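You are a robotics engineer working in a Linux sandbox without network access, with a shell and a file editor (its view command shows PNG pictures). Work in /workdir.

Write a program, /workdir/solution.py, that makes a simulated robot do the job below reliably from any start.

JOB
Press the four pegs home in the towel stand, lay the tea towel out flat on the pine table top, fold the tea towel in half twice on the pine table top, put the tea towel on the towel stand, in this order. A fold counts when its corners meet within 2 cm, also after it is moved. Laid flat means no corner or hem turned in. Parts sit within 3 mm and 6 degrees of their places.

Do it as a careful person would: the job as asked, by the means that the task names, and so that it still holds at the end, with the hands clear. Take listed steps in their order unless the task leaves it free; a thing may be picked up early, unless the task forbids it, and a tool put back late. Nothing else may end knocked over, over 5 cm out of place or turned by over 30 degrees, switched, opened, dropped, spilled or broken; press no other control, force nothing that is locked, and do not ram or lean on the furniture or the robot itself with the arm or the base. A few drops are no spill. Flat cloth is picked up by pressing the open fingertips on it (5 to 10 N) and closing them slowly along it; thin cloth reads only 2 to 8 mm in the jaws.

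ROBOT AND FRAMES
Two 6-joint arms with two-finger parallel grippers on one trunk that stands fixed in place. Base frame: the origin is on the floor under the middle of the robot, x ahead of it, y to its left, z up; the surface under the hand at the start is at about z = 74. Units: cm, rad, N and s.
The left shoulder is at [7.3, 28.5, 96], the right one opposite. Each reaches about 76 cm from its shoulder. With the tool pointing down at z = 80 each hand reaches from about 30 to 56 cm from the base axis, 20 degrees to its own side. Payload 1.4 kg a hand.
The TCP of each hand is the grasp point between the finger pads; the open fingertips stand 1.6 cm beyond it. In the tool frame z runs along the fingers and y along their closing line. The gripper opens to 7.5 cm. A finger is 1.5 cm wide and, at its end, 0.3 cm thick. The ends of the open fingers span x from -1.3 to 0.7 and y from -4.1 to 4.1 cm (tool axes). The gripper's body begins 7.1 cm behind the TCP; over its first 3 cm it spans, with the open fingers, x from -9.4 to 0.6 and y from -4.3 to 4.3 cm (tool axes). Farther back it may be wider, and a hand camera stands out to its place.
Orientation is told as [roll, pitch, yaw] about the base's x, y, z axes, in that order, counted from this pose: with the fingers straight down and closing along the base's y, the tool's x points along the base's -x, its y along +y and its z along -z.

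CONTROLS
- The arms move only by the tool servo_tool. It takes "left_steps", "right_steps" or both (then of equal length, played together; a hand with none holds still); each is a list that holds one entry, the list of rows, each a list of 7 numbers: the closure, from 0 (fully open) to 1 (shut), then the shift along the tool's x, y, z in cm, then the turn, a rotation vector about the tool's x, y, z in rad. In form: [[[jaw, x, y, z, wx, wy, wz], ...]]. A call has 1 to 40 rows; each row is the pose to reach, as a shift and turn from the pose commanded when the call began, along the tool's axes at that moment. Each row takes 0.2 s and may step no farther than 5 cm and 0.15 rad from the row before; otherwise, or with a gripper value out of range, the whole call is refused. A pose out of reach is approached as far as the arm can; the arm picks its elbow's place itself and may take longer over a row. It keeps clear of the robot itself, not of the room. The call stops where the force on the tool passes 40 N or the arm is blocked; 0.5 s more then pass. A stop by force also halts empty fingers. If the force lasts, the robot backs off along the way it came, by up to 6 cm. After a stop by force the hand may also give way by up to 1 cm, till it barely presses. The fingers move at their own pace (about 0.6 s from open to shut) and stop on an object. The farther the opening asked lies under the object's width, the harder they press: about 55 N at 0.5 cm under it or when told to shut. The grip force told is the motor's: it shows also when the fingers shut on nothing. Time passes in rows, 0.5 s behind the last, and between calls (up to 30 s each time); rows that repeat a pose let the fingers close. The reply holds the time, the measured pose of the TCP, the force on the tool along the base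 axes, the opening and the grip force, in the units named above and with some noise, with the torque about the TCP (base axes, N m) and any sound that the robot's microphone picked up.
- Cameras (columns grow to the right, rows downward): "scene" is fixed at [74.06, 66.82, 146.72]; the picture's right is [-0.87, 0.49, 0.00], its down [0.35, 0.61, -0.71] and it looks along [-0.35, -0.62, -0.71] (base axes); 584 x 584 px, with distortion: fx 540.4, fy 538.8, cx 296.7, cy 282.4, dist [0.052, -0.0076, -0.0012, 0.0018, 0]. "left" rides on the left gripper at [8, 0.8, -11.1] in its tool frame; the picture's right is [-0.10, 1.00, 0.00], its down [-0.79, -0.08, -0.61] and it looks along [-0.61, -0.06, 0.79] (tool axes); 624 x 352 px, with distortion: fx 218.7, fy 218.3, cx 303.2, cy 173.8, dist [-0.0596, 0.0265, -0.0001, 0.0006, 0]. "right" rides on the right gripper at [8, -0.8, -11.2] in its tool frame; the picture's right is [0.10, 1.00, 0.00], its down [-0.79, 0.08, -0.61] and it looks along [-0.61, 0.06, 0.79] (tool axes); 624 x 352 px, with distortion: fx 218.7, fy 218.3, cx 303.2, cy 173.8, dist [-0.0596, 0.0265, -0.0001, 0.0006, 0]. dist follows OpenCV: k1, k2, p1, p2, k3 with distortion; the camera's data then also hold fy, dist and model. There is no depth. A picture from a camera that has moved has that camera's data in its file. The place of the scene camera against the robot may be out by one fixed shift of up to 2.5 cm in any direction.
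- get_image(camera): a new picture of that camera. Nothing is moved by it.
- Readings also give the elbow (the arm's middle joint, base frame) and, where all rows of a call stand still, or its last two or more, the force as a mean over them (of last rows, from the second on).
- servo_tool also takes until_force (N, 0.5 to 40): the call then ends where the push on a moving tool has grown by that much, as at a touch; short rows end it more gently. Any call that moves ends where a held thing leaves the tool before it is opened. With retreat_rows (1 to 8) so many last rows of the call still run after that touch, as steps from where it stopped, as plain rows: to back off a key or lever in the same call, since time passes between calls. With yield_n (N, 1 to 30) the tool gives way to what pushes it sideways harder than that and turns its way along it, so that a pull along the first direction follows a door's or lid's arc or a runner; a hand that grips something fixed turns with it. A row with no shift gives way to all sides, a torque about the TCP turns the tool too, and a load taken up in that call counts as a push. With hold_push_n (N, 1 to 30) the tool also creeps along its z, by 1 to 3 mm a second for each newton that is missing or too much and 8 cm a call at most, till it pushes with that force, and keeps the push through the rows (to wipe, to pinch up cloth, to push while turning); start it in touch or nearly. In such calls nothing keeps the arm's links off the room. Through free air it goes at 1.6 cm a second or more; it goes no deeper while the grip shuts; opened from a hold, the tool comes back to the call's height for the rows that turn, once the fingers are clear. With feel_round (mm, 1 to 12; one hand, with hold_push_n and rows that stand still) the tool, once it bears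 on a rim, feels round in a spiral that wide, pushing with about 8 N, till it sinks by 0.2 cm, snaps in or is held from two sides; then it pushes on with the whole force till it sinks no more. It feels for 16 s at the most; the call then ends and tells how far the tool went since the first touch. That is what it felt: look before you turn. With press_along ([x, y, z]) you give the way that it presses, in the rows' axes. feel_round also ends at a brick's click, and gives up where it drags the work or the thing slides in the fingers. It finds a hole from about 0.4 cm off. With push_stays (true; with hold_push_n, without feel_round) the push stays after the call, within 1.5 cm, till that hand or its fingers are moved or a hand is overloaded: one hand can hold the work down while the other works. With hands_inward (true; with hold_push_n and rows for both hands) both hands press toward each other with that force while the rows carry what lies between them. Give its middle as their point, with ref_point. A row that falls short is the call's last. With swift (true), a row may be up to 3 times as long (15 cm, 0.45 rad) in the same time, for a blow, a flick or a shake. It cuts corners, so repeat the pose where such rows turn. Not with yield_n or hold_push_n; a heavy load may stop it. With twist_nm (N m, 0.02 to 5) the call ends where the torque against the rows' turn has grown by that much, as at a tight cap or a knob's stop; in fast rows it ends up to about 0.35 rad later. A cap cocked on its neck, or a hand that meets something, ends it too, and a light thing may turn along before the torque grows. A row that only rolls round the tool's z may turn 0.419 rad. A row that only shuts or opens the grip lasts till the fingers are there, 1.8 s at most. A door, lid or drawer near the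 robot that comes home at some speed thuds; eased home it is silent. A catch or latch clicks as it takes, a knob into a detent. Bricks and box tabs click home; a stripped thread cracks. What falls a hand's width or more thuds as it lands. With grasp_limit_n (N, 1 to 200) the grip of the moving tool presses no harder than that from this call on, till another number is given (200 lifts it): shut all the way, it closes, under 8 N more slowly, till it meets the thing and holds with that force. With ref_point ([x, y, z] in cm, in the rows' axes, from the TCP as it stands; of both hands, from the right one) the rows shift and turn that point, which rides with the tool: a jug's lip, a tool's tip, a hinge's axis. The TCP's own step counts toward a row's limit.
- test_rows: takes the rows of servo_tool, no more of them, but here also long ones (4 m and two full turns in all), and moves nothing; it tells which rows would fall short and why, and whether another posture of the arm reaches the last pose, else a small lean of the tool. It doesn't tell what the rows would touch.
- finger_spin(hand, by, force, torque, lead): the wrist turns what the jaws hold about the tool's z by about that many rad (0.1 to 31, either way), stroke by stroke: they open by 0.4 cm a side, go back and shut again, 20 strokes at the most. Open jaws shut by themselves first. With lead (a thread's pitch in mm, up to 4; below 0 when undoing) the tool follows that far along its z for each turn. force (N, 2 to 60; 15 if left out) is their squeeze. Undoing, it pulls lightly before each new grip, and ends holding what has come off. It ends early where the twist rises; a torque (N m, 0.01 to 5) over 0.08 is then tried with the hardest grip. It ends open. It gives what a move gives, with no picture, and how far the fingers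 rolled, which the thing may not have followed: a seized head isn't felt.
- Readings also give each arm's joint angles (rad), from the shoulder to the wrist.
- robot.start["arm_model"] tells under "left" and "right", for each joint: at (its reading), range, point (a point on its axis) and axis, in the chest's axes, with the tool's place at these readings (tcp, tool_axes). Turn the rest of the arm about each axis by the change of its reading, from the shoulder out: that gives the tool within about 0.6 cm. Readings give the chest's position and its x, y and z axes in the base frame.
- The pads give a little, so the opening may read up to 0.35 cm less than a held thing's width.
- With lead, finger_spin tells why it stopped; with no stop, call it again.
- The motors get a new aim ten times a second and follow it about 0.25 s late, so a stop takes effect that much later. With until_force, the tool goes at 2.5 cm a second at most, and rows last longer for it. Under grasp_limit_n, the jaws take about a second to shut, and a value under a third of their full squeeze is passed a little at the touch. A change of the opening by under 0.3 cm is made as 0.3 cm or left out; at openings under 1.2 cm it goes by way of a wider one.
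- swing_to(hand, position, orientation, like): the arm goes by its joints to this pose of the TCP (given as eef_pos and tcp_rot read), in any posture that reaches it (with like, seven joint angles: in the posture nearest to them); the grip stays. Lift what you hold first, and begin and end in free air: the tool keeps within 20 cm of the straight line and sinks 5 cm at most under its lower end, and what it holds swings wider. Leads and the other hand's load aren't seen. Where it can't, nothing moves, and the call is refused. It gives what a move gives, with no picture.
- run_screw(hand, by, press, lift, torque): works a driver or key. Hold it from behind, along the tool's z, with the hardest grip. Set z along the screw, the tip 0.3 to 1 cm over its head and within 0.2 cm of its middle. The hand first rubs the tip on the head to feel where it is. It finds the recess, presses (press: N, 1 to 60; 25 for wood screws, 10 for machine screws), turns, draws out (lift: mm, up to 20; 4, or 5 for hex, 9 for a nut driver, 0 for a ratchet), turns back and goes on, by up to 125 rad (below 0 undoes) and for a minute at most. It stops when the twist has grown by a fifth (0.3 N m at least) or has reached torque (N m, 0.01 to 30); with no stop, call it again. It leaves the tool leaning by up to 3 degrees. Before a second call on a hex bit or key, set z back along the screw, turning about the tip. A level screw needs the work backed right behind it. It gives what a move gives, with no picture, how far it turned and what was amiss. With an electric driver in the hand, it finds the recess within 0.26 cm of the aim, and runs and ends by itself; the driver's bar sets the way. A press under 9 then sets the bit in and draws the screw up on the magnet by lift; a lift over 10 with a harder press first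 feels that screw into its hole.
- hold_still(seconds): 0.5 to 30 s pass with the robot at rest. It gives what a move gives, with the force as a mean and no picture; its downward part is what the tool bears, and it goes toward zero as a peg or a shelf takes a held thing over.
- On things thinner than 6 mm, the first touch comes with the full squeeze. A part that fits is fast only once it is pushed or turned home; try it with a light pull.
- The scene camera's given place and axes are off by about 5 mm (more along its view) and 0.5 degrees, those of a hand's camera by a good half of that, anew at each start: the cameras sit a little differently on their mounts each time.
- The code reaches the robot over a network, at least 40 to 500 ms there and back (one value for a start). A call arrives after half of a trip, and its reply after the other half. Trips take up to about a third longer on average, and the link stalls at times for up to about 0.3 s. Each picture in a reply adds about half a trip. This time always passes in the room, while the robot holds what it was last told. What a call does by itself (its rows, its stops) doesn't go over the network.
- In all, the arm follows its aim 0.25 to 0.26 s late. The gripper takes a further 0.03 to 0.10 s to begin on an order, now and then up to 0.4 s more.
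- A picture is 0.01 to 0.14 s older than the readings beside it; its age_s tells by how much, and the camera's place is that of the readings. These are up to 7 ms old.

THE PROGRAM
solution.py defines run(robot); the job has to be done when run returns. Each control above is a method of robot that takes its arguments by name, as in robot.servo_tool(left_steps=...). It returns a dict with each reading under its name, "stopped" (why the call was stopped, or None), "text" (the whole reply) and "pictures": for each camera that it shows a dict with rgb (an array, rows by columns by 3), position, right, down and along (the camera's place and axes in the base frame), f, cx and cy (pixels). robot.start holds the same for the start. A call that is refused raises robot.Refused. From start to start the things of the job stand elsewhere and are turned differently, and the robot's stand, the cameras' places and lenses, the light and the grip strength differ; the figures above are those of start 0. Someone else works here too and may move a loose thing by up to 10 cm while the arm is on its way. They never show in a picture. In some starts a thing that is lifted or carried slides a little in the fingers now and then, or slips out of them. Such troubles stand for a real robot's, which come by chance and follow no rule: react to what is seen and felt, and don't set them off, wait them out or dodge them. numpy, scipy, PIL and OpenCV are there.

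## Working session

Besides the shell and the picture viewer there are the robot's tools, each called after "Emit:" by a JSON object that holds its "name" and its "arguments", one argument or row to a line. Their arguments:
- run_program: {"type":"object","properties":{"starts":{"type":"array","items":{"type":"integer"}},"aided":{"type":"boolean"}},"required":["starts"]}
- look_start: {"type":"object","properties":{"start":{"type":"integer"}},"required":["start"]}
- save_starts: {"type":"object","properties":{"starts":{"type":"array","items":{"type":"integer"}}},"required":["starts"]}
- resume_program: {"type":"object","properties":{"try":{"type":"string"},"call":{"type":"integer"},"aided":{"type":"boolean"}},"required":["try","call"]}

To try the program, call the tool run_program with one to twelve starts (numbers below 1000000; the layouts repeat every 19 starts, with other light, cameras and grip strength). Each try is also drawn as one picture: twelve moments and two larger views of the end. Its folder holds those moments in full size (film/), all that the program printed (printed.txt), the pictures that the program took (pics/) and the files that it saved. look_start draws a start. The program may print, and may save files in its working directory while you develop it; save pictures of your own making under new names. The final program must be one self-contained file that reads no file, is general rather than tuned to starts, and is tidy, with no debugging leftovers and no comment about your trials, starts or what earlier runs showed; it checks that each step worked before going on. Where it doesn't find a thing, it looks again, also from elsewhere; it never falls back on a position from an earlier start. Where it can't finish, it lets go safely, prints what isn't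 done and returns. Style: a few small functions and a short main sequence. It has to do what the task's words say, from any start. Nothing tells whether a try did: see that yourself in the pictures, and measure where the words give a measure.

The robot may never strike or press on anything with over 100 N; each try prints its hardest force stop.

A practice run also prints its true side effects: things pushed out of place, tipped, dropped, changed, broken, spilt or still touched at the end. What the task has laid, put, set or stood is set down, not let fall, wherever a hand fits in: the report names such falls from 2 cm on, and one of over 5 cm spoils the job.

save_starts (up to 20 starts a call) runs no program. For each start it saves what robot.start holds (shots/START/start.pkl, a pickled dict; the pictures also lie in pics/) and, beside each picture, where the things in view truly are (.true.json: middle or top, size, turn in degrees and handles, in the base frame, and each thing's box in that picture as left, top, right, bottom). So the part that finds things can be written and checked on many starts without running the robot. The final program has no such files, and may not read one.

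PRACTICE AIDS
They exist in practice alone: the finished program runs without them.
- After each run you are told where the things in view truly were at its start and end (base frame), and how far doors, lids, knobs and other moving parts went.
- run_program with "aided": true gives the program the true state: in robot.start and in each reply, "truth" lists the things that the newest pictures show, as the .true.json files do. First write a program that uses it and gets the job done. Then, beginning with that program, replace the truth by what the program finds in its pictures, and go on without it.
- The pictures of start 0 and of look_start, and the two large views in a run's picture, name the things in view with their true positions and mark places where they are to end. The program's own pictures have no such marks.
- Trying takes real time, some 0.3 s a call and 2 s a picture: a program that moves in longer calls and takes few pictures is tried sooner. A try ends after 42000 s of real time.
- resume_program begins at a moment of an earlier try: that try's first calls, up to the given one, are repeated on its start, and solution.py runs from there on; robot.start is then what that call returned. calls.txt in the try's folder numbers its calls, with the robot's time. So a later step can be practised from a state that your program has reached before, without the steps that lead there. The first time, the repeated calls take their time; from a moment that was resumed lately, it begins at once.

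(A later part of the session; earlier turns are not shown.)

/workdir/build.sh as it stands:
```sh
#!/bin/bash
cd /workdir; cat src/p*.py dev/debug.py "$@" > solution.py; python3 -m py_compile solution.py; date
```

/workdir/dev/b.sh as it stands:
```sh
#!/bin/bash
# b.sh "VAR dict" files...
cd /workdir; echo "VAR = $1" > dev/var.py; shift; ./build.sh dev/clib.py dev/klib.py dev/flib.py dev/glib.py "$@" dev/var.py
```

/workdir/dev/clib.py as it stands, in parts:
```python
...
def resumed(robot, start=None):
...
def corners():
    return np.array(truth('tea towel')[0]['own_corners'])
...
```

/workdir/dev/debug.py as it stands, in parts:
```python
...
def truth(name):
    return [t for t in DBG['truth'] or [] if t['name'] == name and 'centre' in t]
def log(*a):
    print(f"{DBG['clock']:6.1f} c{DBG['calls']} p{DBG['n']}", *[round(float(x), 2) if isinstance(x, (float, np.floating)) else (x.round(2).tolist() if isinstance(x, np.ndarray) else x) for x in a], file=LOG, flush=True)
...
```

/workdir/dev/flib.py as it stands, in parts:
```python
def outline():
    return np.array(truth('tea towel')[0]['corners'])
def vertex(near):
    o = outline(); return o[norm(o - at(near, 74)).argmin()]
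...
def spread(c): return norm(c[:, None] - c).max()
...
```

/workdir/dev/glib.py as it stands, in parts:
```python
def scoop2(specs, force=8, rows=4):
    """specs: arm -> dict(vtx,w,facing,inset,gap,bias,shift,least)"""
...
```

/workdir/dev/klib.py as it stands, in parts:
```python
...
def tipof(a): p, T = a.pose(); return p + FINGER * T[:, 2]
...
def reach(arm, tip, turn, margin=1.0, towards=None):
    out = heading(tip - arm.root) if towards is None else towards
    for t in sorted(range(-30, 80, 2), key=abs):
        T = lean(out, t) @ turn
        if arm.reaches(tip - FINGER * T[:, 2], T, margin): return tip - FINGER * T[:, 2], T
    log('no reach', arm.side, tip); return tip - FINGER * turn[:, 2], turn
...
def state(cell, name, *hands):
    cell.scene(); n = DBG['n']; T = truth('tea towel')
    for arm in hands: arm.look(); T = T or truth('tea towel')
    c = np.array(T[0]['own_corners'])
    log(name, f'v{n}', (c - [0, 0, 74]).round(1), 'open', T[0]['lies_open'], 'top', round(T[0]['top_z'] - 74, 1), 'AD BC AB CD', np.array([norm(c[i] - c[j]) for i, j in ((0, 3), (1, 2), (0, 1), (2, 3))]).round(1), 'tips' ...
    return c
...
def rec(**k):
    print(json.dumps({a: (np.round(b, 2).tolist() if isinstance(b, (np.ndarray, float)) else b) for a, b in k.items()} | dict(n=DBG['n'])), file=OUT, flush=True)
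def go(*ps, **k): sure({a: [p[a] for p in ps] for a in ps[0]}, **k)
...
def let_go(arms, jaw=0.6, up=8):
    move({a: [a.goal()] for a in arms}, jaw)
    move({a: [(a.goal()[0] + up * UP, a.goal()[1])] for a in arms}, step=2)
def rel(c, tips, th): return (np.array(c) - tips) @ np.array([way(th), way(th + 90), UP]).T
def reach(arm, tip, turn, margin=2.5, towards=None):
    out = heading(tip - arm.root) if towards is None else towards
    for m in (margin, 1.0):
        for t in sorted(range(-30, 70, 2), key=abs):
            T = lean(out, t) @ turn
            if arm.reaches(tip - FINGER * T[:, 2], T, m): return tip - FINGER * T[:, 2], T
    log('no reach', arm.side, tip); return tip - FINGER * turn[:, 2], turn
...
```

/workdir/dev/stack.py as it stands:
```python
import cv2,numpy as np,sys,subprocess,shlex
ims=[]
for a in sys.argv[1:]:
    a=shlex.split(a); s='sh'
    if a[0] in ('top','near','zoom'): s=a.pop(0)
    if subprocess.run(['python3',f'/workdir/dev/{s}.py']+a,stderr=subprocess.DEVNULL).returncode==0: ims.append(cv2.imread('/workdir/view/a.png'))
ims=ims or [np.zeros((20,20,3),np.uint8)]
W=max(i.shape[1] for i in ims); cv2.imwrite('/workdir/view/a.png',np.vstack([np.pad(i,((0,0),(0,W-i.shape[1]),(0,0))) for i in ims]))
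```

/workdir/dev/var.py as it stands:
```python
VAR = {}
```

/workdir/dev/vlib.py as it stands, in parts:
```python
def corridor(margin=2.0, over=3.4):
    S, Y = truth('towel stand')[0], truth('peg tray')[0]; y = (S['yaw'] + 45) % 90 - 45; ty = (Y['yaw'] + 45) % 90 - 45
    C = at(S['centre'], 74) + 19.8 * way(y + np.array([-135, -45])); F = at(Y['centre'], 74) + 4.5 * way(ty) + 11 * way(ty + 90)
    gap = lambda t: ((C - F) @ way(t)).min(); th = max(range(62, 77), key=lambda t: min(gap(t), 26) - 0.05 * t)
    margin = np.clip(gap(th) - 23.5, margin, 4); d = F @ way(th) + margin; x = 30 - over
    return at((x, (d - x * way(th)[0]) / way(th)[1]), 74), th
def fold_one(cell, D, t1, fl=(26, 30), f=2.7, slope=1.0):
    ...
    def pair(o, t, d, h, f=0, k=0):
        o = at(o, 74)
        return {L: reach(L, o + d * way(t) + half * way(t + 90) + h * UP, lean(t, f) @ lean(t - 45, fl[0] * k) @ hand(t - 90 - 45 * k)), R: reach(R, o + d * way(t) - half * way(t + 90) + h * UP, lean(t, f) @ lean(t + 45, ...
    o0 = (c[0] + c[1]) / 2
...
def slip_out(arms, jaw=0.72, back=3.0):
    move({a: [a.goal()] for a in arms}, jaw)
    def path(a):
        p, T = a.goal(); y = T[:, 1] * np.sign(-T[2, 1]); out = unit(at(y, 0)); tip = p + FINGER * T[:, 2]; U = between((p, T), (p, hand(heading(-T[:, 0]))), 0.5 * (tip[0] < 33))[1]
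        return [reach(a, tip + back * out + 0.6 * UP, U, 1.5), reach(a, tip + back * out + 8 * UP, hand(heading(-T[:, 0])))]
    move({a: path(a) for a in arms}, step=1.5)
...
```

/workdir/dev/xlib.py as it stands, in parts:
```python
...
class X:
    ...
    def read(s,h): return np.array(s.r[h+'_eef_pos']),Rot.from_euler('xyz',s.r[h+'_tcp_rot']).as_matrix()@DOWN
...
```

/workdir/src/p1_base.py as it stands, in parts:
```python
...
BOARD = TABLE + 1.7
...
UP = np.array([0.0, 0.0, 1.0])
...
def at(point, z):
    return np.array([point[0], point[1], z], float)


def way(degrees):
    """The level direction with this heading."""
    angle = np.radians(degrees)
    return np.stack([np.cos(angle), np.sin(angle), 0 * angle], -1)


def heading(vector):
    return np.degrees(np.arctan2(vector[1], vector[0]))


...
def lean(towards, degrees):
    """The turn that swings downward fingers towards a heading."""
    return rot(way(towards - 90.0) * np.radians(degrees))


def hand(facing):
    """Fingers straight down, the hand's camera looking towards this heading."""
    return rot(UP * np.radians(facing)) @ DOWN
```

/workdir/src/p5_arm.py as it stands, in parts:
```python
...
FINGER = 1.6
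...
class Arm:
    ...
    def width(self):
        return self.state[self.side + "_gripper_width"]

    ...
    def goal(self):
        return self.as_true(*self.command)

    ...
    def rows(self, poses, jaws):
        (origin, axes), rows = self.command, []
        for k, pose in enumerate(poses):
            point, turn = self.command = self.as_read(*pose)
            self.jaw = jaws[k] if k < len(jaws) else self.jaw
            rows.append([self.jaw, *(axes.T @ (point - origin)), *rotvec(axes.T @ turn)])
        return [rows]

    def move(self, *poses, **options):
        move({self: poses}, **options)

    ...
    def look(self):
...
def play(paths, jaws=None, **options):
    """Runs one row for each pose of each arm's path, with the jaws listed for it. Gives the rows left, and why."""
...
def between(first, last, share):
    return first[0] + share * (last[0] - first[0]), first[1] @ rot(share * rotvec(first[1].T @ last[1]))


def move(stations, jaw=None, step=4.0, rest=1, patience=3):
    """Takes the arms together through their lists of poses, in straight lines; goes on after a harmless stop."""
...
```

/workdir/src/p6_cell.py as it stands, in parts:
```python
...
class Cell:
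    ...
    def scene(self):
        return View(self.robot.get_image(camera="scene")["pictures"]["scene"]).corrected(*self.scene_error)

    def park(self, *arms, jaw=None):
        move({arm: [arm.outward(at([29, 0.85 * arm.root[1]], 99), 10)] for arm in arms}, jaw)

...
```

```bash
cd /workdir; cut -c1-260 runs/056*/log.txt; tail -1 runs/056*/data.jsonl
```

```text
   0.0 c2 p1 [26.6, -8.68, 74.0] 70
   0.0 c3 p2 pinch pose left [41.24, -6.52, 74.0] tilt 0 2.0
   0.0 c3 p2 pinch pose right [47.12, -37.36, 74.0] tilt 0 2.0
 298.1 c7 p2 pinched [0.18, 0.2] [0.17, 0.18] land [-0.4, -0.2, 0.4] [-0.4, -0.6, -0.0]
 298.1 c8 p3 gripped v3 [[41.3, -7.1, 3.2], [47.6, -37.9, 4.4], [84.4, -32.5, 0.1], [78.1, 0.8, 0.1]] open 1.0 top 4.4 AD BC AB CD [37.8, 37.4, 31.5, 33.9] tips [41.5, -7.3, 3.4] [47.0, -37.4, 3.0] [0.17, 0.18]
 298.1 c8 p3 no reach left [26.43, -13.94, 116.0]
 303.5 c9 p3   !! left hand out of reach, approached as far as the arm can row 21 (row 21: joint 4 at its end (1 is at the shoulder); short by 1.2 cm and 0.157 rad)
 304.4 c10 p3   !! left hand out of reach, approached as far as the arm can row 1 (row 1: joint 4 at its end (1 is at the shoulder); short by 0.7 cm and 0.105 rad)
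 305.3 c11 p3   !! left hand out of reach, approached as far as the arm can row 1 (row 1: joint 4 at its end (1 is at the shoulder); short by 0.7 cm and 0.105 rad)
 306.3 c12 p3   !! left hand out of reach, approached as far as the arm can row 1 (row 1: joint 4 at its end (1 is at the shoulder); short by 0.8 cm and 0.087 rad)
 306.3 c12 p3 Traceback (most recent call last):
  File "solution.py", line 722, in run
    (experiment if 'experiment' in globals() else _run)(Spy(robot))
    ~~~~~~~~~~~~~~~~~~~~~~~~~~~~~~~~~~~~~~~~~~~~~~~~~~~^^^^^^^^^^^^
  File "solution.py", line 1213, in experiment
    cell = resumed(robot, 0); cell.scene(); D, th = corridor(); log(D, th); fold_one(cell, D, th); cell.park(cell.left, cell.right); state(cell, 'parked')
                                                                            ~~~~~~~~^^^^^^^^^^^^^
  File "solution.py", line 1197, in fold_one
    go(pair(o0, th, 4, 20, 20), pair((o0 + M0) / 2, (th + t1) / 2, -2, 42, 45), pair(M0, t1, -5, 42, 40), step=2.5, rest=3)
    ~~^^^^^^^^^^^^^^^^^^^^^^^^^^^^^^^^^^^^^^^^^^^^^^^^^^^^^^^^^^^^^^^^^^^^^^^^^^^^^^^^^^^^^^^^^^^^^^^^^^^^^^^^^^^^^^^^^^^^^
  File "solution.py", line 837, in go
    def go(*ps, **k): sure({a: [p[a] for p in ps] for a in ps[0]}, **k)
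                      ~~~~^^^^^^^^^^^^^^^^^^^^^^^^^^^^^^^^^^^^^^^^^^^^^
  File "solution.py", line 796, in sure
    try: return move(stations, *a, **k)
                ~~~~^^^^^^^^^^^^^^^^^^^
  File "solution.py", line 444, in move
    move({arm: path[-max(left - rest, 1):] for arm, path in paths.items()}, None, step + 0.1, rest, patience)
    ~~~~^^^^^^^^^^^^^^^^^^^^^^^^^^^^^^^^^^^^^^^^^^^^^^^^^^^^^^^^^^^^^^^^^^^^^^^^^^^^^^^^^^^^^^^^^^^^^^^^^^^^^
  File "solution.py", line 444, in move
    move({arm: path[-max(left - rest, 1):] for arm, path in paths.items()}, None, step + 0.1, rest, patience)
    ~~~~^^^^^^^^^^^^^^^^^^^^^^^^^^^^^^^^^^^^^^^^^^^^^^^^^^^^^^^^^^^^^^^^^^^^^^^^^^^^^^^^^^^^^^^^^^^^^^^^^^^^^
  File "solution.py", line 444, in move
    move({arm: path[-max(left - rest, 1):] for arm, path in paths.items()}, None, step + 0.1, rest, patience)
    ~~~~^^^^^^^^^^^^^^^^^^^^^^^^^^^^^^^^^^^^^^^^^^^^^^^^^^^^^^^^^^^^^^^^^^^^^^^^^^^^^^^^^^^^^^^^^^^^^^^^^^^^^
  File "solution.py", line 443, in move
    raise Trouble(why)
<run_path>.Trouble: left hand out of reach, approached as far as the arm can: row 1 (row 1: joint 4 at its end (1 is at the shoulder); short by 0.8 cm and 0.087 rad)

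{"kind": "grip2", "n_try": 0, "w": [0.17, 0.18], "rel": [[-0.2, 0.23, -0.16], [0.54, -0.57, 1.35]], "n": 3}
```

```bash
cd /workdir; python3 - <<'EOF'
s=open('dev/vlib.py').read()
s=s.replace("h * UP, lean(t, f) @ lean(t - 45, fl[0] * k)","h * UP, lean(th - 0.9 * (t - th), 0.8 * f) @ lean(t - 45, fl[0] * k)")
open('dev/vlib.py','w').write(s)
EOF
dev/b.sh "{}" dev/vlib.py
```

```text
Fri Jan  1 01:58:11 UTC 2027
```

Emit:
{"name": "resume_program", "arguments": {
  "try": "032_start0",
  "call": 197,
  "aided": true
}}

```text
start 0: the program ran to its end; ended at 320 s after 26 calls; force stops 0; side effects: none; picture: runs/057_start0/film.png
truly, at the start (base frame, cm): towel stand middle [47.8, 27.0, 74.8], turned -93.0 degrees; pine peg middle [35.9, -19.9, 77.4], turned -88.0 degrees; pine peg middle [36.2, -25.0, 77.4], turned -88.0 degrees; pine peg middle [36.4, -30.2, 77.4], turned -88.0 degrees; pine peg middle [36.6, -35.4, 77.4], turned -88.0 degrees; tea towel middle [58.4, -30.1, 75.2], its own corners [[44.1, -16.2, 74.1], [46.0, -40.5, 74.1], [71.2, -42.8, 74.1], [70.9, -19.5, 74.1]], 48% lying open; pine table top top [69.5, 40.0, 74.0], turned -90.0 degrees; towel stand top [47.8, 27.0, 75.7], turned -93.0 degrees; peg tray middle [36.3, -27.6, 74.6], turned -88.0 degrees
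truly, at the end (base frame, cm): towel stand middle [47.9, 27.0, 74.8], turned -94.0 degrees; pine peg middle [59.3, 14.1, 77.5], turned -38.0 degrees; pine peg middle [34.9, 15.6, 77.5], turned -42.0 degrees; pine peg middle [60.8, 38.5, 77.5], turned 0.0 degrees; pine peg middle [36.4, 40.0, 77.5], turned 28.0 degrees; tea towel middle [47.2, -6.4, 74.2], its own corners [[28.9, -9.6, 75.7], [59.8, -20.0, 74.4], [59.7, -21.3, 74.1], [27.6, -9.9, 73.9]], 53% lying open; pine table top top [69.5, 40.0, 74.0], turned -90.0 degrees; towel stand top [47.9, 27.0, 75.7], turned -94.0 degrees; peg tray middle [36.3, -27.7, 74.6], turned -88.0 degrees
real s 100
```

```bash
cd /workdir; cut -c1-230 runs/057*/log.txt | head -30; tail -1 runs/057*/data.jsonl
```

```text
   0.0 c2 p1 [26.6, -8.68, 74.0] 70
   0.0 c3 p2 pinch pose left [41.24, -6.52, 74.0] tilt 0 2.0
   0.0 c3 p2 pinch pose right [47.12, -37.36, 74.0] tilt 0 2.0
 291.7 c7 p2 pinched [0.15, 0.15] [0.15, 0.15] land [-0.4, -0.2, 0.4] [-0.4, -0.7, -0.0]
 291.7 c8 p3 gripped v3 [[41.2, -7.0, 3.3], [47.3, -37.7, 4.2], [84.3, -32.5, 0.1], [78.0, 0.8, 0.1]] open 1.0 top 4.2 AD BC AB CD [37.8, 37.6, 31.3, 33.9] tips [41.5, -7.3, 3.3] [46.9, -37.4, 3.1] [0.15, 0.15]
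 298.4 c10 p4 hang v4 [[25.7, -13.5, 41.9], [54.4, -25.5, 42.9], [58.8, -25.9, 4.7], [27.1, -14.3, 3.1]] open 0.07 top 43.0 AD BC AB CD [38.8, 38.5, 31.1, 33.8] tips [26.4, -13.8, 42.1] [54.9, -24.3, 42.1] [0.15, 0.15]
 305.2 c14 p7 back v5 [[32.7, 3.5, 13.8], [61.2, -8.1, 13.2], [59.9, -20.3, 0.1], [27.6, -10.0, -0.1]] open 0.58 top 13.8 AD BC AB CD [20.0, 17.9, 30.8, 33.9] tips [32.8, 3.1, 13.5] [61.4, -7.2, 12.3] [0.15, 0.15]
 309.3 c18 p10 near v8 [[30.7, -6.4, 3.5], [59.6, -16.4, 4.2], [59.9, -20.4, 0.1], [27.6, -10.0, -0.1]] open 0.55 top 4.2 AD BC AB CD [6.0, 5.7, 30.6, 33.9] tips [30.6, -6.8, 3.6] [59.6, -15.9, 3.1] [0.15, 0.15]
 315.9 c24 p13 folded v11 [[28.9, -9.6, 1.7], [59.8, -20.0, 0.4], [59.7, -21.3, 0.1], [27.6, -9.9, -0.1]] open 0.53 top 1.9 AD BC AB CD [2.2, 1.3, 32.6, 34.1] tips [27.0, -10.2, 9.4] [60.9, -20.9, 9.1] [2.04, 2.06]
 319.7 c26 p14 parked v14 [[28.9, -9.6, 1.7], [59.8, -20.0, 0.4], [59.7, -21.3, 0.1], [27.6, -9.9, -0.1]] open 0.53 top 1.9 AD BC AB CD [2.2, 1.3, 32.6, 34.1] tips [29.1, 25.4, 23.5] [29.5, -25.5, 23.5] [2.04, 2.06]
{"kind": "fold", "hang": [[-0.11, 14.61, 3.1], [-0.16, -19.15, 4.7]], "D": [-0.8, -1.36, -0.1], "t": 2.15, "tuck": [0.0, 0.0], "drag": [0.1, -1.01], "rel": [[-0.74, 0.81, -0.39], [-1.36, -1.27, -1.42]], "miss": [[0.68, -1.15, 1.8], [1.27, 0.3, 0.3]], "n": 13}
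```

```bash
cd /workdir; python3 dev/stack.py "057 6,7,9,10,12,13 200 table" "top 057 14 400 22,72,-28,20"
```

```text
(no output)
```

View /workdir/view/a.png

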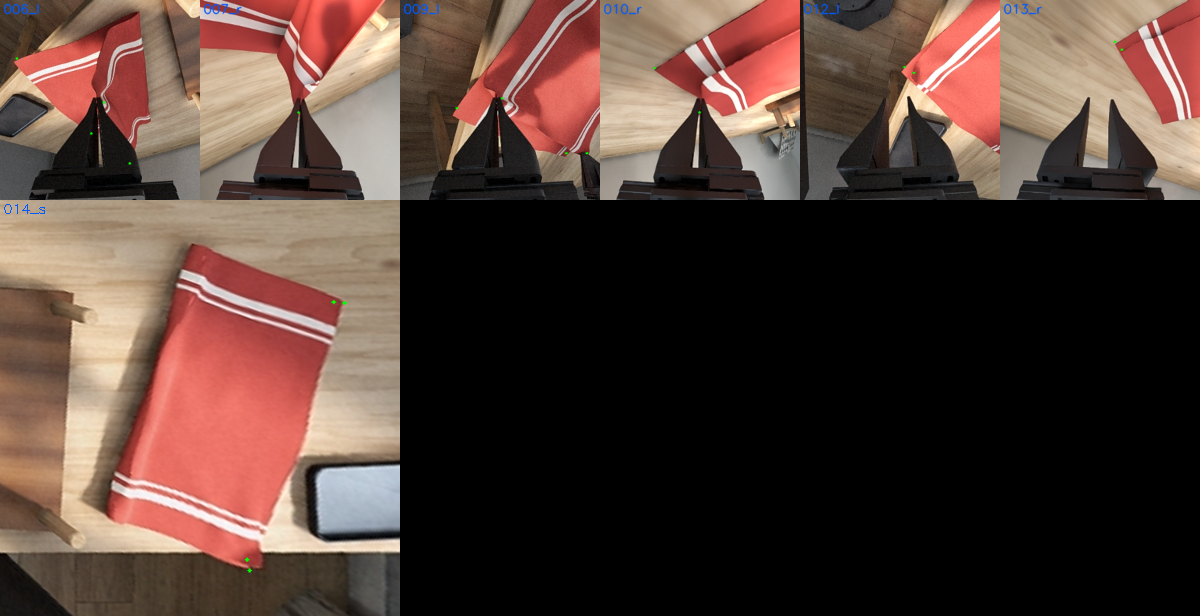

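```bash
cd /workdir
cat >> dev/vlib.py <<'EOF'
def posed(arm, tip, T): return tip - FINGER * T[:, 2], T
def clear(arm, *poses):
    keep = arm.command; rows = arm.rows(poses, []); arm.command = keep
    t = arm.robot.test_rows(**{arm.side + '_steps': rows})['text']; return 'would fall short' not in t
def face_grip(arm, V, w, side, inset=2.7, opening=6.5, z=0.2):
    tip = at(V, 74 + z) + inset * way(w); out = tip - 1.0 * way(w)
    arm.move(reach(arm, at(out, 85), lean(w, 15) @ hand(w + side)), jaw=1 - opening / 7.5)
    for l in range(40, 10, -3):
        T = lean(w, l) @ hand(w + side)
        if clear(arm, posed(arm, out + 6 * UP, T), posed(arm, out - 0.3 * UP, T)): break
    arm.move(posed(arm, out + 6 * UP, T), posed(arm, out + 0.3 * UP, T), step=2); arm.move(posed(arm, tip, T), step=1)
    miss = tipof(arm) - tip; arm.move(posed(arm, tip - 0.8 * miss, T)); arm.look(); log('face lean', l, 'miss', miss, tipof(arm) - tip)
    p = arm.goal(); play({arm: [p] * 6}, {arm: list(np.linspace(arm.jaw, 1, 6)[1:])})
    arm.move(posed(arm, tip + 2.5 * UP, T), step=1); arm.look(); c = corners()
    log('faced', arm.width(), (c - tipof(arm)) @ T); return T
def fold_two(cell, V, f=2.3):
    L, R = cell.left, cell.right; cell.scene(); c = corners(); t = heading(c[2] - c[3]); K = vertex(c[3] + 19.6 * way(t + 90))
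    w = min(t + 45, 22); TR = face_grip(R, at((c[0] + 2 * c[3]) / 3, 74), w, 90); held = rel(corners()[[0, 3]], tipof(R), t); rec(kind='pair', w=R.width(), rel=held)
    R.move(posed(R, at(tipof(R), 75.2), TR))
    for k in range(3):
        L.move(reach(L, at(K, 86), lean(t - 90, 10) @ hand(t + 55)))
        scoop2({L: dict(vtx=K, w=t - 35, facing=t + 55, inset=3.2 + 0.3 * k, gap=1.0)})
        if L.width() > 0.06: break
    state(cell, 'gripped', L); gap = rel(tipof(L), tipof(R), t); log('gap', gap); e = 0.707 * f
    def pair(o, d, h, k=0, t=t):
        G = at(o, 74 + h) + d * way(t) + e * way(t + 90)
        return {R: reach(R, G, between((G, lean(t + 90, 15) @ hand(t + 110)), (G, TR), k)[1], 1.5), L: reach(L, G + gap[0] * way(t) + (gap[1] + 0.3) * way(t + 90), lean(t - 90 + 45 * k, 18 + 7 * k) @ hand(t + 70 - 15 * k))}
    go(pair(c[3], 4, 10, 0.5), pair(V, 2, 24), pair(V, -1, 35), step=2, rest=3); c = state(cell, 'hang', L, R); hang = rel(c[1:3], V, t)
    go(pair(V, -2, 33.5), pair(V, 3, 31), pair(V, 9, 26.5), pair(V, 15, 20.5), pair(V, 20, 15), pair(V, 12, 11, 0.3), step=2)
    c = state(cell, 'back', L, R); S = c[1:3].mean(0); land = rel(c[1:3], V, t)
    go(pair(S, e + 6, 6.7, 0.7), pair(S, e + 2.5, 3.4, 1), step=1.5); c = state(cell, 'near', L, R); S = c[1:3].mean(0)
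    go(pair(S, e, 1.6, 1), step=1); tip = tipof(R)
    let_go([L]); slip_out([R]); c = state(cell, 'folded2', L, R)
    rec(kind='fold2', hang=hang, land=land, rel=rel(c[[0, 3]], tip, t), miss=rel(c, S, t), worst=spread(c))
    cell.park(L, R); state(cell, 'parked'); log(outline()); return t
def carry(cell, t):
    L = cell.left; c = c0 = corners(); w = min(t + 45, 15); face_grip(L, c.mean(0), w, -90); tip = tipof(L); c = corners(); rec(kind='stack', w=L.width(), rel=rel(c, tip, w))
    T = truth('towel stand')[0]; yaw = (T['yaw'] + 45) % 90 - 45; C = at(T['centre'], BOARD)
    def one(d, h, f, o=C, a=yaw): return {L: reach(L, o + d * way(a) + h * UP, lean(a, f) @ hand(a - 90))}
    go(one(6, 10, 20, tip, w), one(12, 28, 20, tip, w), one(14, 33, 30), one(15, 27, 30), step=2.5, rest=4); state(cell, 'over')
    go(one(14, 25, 30), one(8, 22.5, 25), one(1, 16, 20), one(-5, 9, 20), one(-9, 3.5, 30), one(-10.8, 1.6, 35), step=2); state(cell, 'there', L)
    slip_out([L]); L.look(); cell.park(L); c = state(cell, 'stand')
    rec(kind='stand', before=rel(c0, c0.mean(0), w), miss=rel(c, c.mean(0), yaw), worst=spread(c), centre=np.array(truth('tea towel')[0]['centre']) - C); log(outline())
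def experiment(robot):
    cell = resumed(robot, 0); cell.scene(); D, th = corridor(); t = fold_two(cell, D); carry(cell, t)
EOF
dev/b.sh "{}" dev/vlib.py
```

```text
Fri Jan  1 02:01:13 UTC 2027
```

Emit:
{"name": "resume_program", "arguments": {
  "try": "057_start0",
  "call": 223,
  "aided": true
}}

```text
start 0: the program ran to its end; ended at 434 s after 67 calls; force stops 0; side effects: none; picture: runs/058_start0/film.png
truly, at the start (base frame, cm): towel stand middle [47.8, 27.0, 74.8], turned -93.0 degrees; pine peg middle [35.9, -19.9, 77.4], turned -88.0 degrees; pine peg middle [36.2, -25.0, 77.4], turned -88.0 degrees; pine peg middle [36.4, -30.2, 77.4], turned -88.0 degrees; pine peg middle [36.6, -35.4, 77.4], turned -88.0 degrees; tea towel middle [58.4, -30.1, 75.2], its own corners [[44.1, -16.2, 74.1], [46.0, -40.5, 74.1], [71.2, -42.8, 74.1], [70.9, -19.5, 74.1]], 48% lying open; pine table top top [69.5, 40.0, 74.0], turned -90.0 degrees; towel stand top [47.8, 27.0, 75.7], turned -93.0 degrees; peg tray middle [36.3, -27.6, 74.6], turned -88.0 degrees
truly, at the end (base frame, cm): towel stand middle [47.9, 27.0, 74.8], turned -94.0 degrees; pine peg middle [59.3, 14.1, 77.5], turned -38.0 degrees; pine peg middle [34.9, 15.6, 77.5], turned -42.0 degrees; pine peg middle [60.8, 38.5, 77.5], turned 0.0 degrees; pine peg middle [36.4, 40.0, 77.5], turned 28.0 degrees; tea towel middle [50.2, 27.7, 76.6], its own corners [[34.3, 26.9, 77.7], [59.8, 20.1, 75.8], [50.0, 21.9, 75.8], [35.2, 27.8, 75.8]], 40% lying open; pine table top top [69.5, 40.0, 74.0], turned -90.0 degrees; towel stand top [47.9, 27.0, 75.7], turned -94.0 degrees; peg tray middle [36.3, -27.7, 74.6], turned -88.0 degrees
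real s 354
```

```bash
cd /workdir; cut -c1-230 runs/058*/log.txt | head -40; cat runs/058*/data.jsonl
```

```text
 329.7 c10 p3 face lean 37 miss [-0.39, -0.02, 0.11] [-0.1, -0.04, 0.04]
 338.9 c13 p4 faced 0.27 [[0.83, 0.09, -2.15], [20.65, -15.63, 14.58], [21.72, -15.02, 14.49], [0.31, 0.21, -2.36]]
 349.4 c19 p4 scoop [0.0] tilt [0] land [-0.5, 0.0, 0.0]
 367.3 c24 p4 scoop [0.14] tilt [0] land [-0.7, 0.0, 0.0]
 367.3 c26 p6 gripped v5 [[29.1, -10.2, 3.1], [57.1, -16.8, 0.4], [57.1, -18.1, 0.1], [28.8, -9.8, 3.2]] open 0.48 top 4.4 AD BC AB CD [0.5, 1.3, 28.9, 29.7] tips [35.5, 6.7, 3.0] [30.0, -8.8, 1.5] [0.14, 0.27]
 367.3 c26 p6 gap [-0.01, 16.42, 1.46]
 373.1 c30 p9 hang v7 [[25.8, -8.0, 36.7], [28.9, -4.0, 4.6], [27.5, -6.1, 4.1], [25.7, -7.6, 37.2]] open 0.08 top 37.2 AD BC AB CD [0.6, 2.6, 32.5, 33.2] tips [31.7, 8.8, 34.8] [26.3, -6.7, 35.1] [0.14, 0.27]
 379.4 c34 p12 back v10 [[38.0, -12.2, 12.8], [36.3, -5.8, 0.1], [32.3, -7.0, 0.1], [37.7, -11.8, 13.1]] open 0.23 top 13.1 AD BC AB CD [0.6, 4.2, 14.3, 14.9] tips [44.0, 4.3, 11.0] [38.4, -10.9, 10.9] [0.14, 0.27]
 383.1 c38 p15 near v13 [[37.8, -7.5, 5.2], [36.3, -5.8, 0.1], [32.4, -7.2, 0.9], [37.4, -7.1, 5.4]] open 0.23 top 5.4 AD BC AB CD [0.6, 4.2, 5.6, 6.7] tips [44.2, 9.3, 3.3] [38.6, -6.0, 3.7] [0.14, 0.27]
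 393.0 c46 p18 folded2 v16 [[33.4, -7.5, 1.6], [36.2, -5.8, 0.1], [32.2, -7.6, 0.1], [33.3, -7.1, 1.3]] open 0.24 top 3.7 AD BC AB CD [0.5, 4.4, 3.6, 1.7] tips [41.9, 10.0, 9.5] [33.4, -6.6, 9.7] [3.04, 2.07]
 397.7 c48 p19 parked v19 [[33.4, -7.5, 1.6], [36.2, -5.8, 0.1], [32.2, -7.6, 0.1], [33.3, -7.1, 1.3]] open 0.24 top 3.7 AD BC AB CD [0.5, 4.4, 3.6, 1.7] tips [29.4, 25.2, 23.4] [29.1, -25.4, 23.4] [3.04, 2.07]
 397.7 c48 p19 [[43.1, -14.0, 74.5], [54.0, 2.3, 74.8], [39.3, 9.7, 74.8], [32.2, -7.6, 74.1]]
 405.8 c54 p20 face lean 40 miss [0.25, -0.74, 2.78] [0.85, -0.79, 2.72]
 411.6 c57 p21 faced 0.39 [[-0.63, -0.17, -2.62], [1.34, -1.25, 2.22], [0.3, -4.48, -0.49], [0.53, -0.41, -0.08]]
 419.2 c59 p22 over v22 [[60.5, 24.6, 31.6], [60.3, 20.3, 1.8], [55.4, 27.6, 7.2], [61.9, 25.5, 29.2]] open 0.15 top 31.6 AD BC AB CD [2.9, 10.3, 30.1, 23.0] tips [62.5, 25.7, 29.0] [29.1, -25.4, 23.4] [0.39, 2.07]
 425.0 c62 p24 there v23 [[35.5, 26.7, 6.2], [59.7, 20.1, 1.8], [50.0, 21.9, 1.8], [36.8, 27.7, 3.8]] open 0.39 top 6.2 AD BC AB CD [2.9, 9.9, 25.5, 14.6] tips [37.4, 27.5, 3.5] [29.1, -25.4, 23.4] [0.39, 2.07]
 433.3 c67 p26 stand v26 [[34.3, 26.9, 3.7], [59.8, 20.1, 1.8], [50.0, 21.9, 1.8], [35.2, 27.8, 1.8]] open 0.4 top 5.1 AD BC AB CD [2.3, 10.0, 26.5, 15.9] tips [29.3, 25.2, 23.3] [29.1, -25.4, 23.4] [2.09, 2.07]
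 433.3 c67 p26 [[60.6, 17.9, 76.4], [65.8, 27.6, 76.1], [39.3, 38.7, 77.4], [34.3, 26.9, 77.7]]
{"kind": "pair", "w": 0.27, "rel": [[-0.47, -1.53, 1.66], [-0.98, -1.29, 1.76]], "n": 4}
{"kind": "fold2", "hang": [[0.6, 5.18, 4.6], [-0.02, 2.74, 4.1]], "land": [[8.18, 5.96, 0.1], [4.81, 3.49, 0.1]], "rel": [[-2.1, -3.14, -0.35], [-2.33, -2.8, -0.65]], "miss": [[-0.56, -1.26, 1.1], [1.51, 1.28, -0.4], [-1.66, -1.76, -0.4], [-0.79, -0.92, 0.8]], "worst": 4.39, "n": 18}
{"kind": "stack", "w": 0.39, "rel": [[-1.82, -0.63, 1.9], [0.47, 1.34, -2.5], [-3.74, 0.3, -2.5], [-0.37, 0.53, -0.2]], "n": 21}
{"kind": "stand", "before": [[-0.49, -0.39, 0.83], [2.65, 0.53, -0.67], [-1.68, -0.17, -0.67], [-0.48, 0.03, 0.53]], "miss": [[-10.69, 1.98, 1.42], [15.22, -3.02, -0.48], [5.32, -1.91, -0.48], [-9.85, 2.94, -0.48]], "worst": 26.46, "centre": [2.3, 0.7, 0.9], "n": 26}
```

```bash
cd /workdir; ls src dev; wc -l src/* dev/*.py; cat dev/b.sh build.sh
```

```text
dev:
an.py
an2.py
b.sh
c1.py
c2.py
c3.py
c4.py
c5.py
c6.py
cases.py
clib.py
debug.py
dv.py
e1.py
e2.py
fit13.pkl
fit4.pkl
fitb13.pkl
fitb4.pkl
flib.py
geo.py
glib.py
k1.py
k10.py
k11.py
k12.py
k2.py
k3.py
k4.py
k5.py
k6.py
k7.py
k8.py
k9.py
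kin.py
klib.py
lay.py
near.py
o13.txt
o4.txt
r2.py
r3.py
rep.sh
rlib.py
sh.py
sheet.py
stack.py
t1.py
t10.py
t11.py
t12.py
t13.py
t14.py
t15.py
t16.py
t17.py
t18.py
t19.py
t2.py
t20.py
t3.py
t4.py
t5.py
t6.py
t7.py
t8.py
t9.py
top.py
track.py
tuck.py
var.py
vlib.py
x1.py
x2.py
x3.py
x4.py
x5.py
xlib.py
zoom.py

src:
p1_base.py
p2_view.py
p3_find.py
p5_arm.py
p6_cell.py
p7_pegs.py
p9_main.py
    77 src/p1_base.py
    93 src/p2_view.py
   114 src/p3_find.py
   160 src/p5_arm.py
    84 src/p6_cell.py
   150 src/p7_pegs.py
     6 src/p9_main.py
    12 dev/an.py
     8 dev/an2.py
    31 dev/c1.py
    21 dev/c2.py
    24 dev/c3.py
    23 dev/c4.py
    41 dev/c5.py
    72 dev/c6.py
     1 dev/cases.py
    57 dev/clib.py
    48 dev/debug.py
    27 dev/dv.py
    23 dev/e1.py
     6 dev/e2.py
   168 dev/flib.py
    28 dev/geo.py
    61 dev/glib.py
    25 dev/k1.py
    23 dev/k10.py
    11 dev/k11.py
     8 dev/k12.py
    27 dev/k2.py
    41 dev/k3.py
     3 dev/k4.py
    19 dev/k5.py
     3 dev/k6.py
    23 dev/k7.py
    20 dev/k8.py
     3 dev/k9.py
    36 dev/kin.py
   162 dev/klib.py
    15 dev/lay.py
     8 dev/near.py
     7 dev/r2.py
    14 dev/r3.py
    32 dev/rlib.py
    18 dev/sh.py
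    19 dev/sheet.py
     8 dev/stack.py
    19 dev/t1.py
    21 dev/t10.py
    13 dev/t11.py
    24 dev/t12.py
     8 dev/t13.py
    11 dev/t14.py
    28 dev/t15.py
    47 dev/t16.py
    13 dev/t17.py
    13 dev/t18.py
     3 dev/t19.py
    16 dev/t2.py
     9 dev/t20.py
    15 dev/t3.py
    12 dev/t4.py
    16 dev/t5.py
    42 dev/t6.py
    18 dev/t7.py
    14 dev/t8.py
     9 dev/t9.py
    16 dev/top.py
    75 dev/track.py
    10 dev/tuck.py
     1 dev/var.py
    78 dev/vlib.py
    23 dev/x1.py
    15 dev/x2.py
    12 dev/x3.py
    46 dev/x4.py
    12 dev/x5.py
    85 dev/xlib.py
    11 dev/zoom.py
  2595 total
#!/bin/bash
# b.sh "VAR dict" files...
cd /workdir; echo "VAR = $1" > dev/var.py; shift; ./build.sh dev/clib.py dev/klib.py dev/flib.py dev/glib.py "$@" dev/var.py
#!/bin/bash
cd /workdir; cat src/p*.py dev/debug.py "$@" > solution.py; python3 -m py_compile solution.py; date
```

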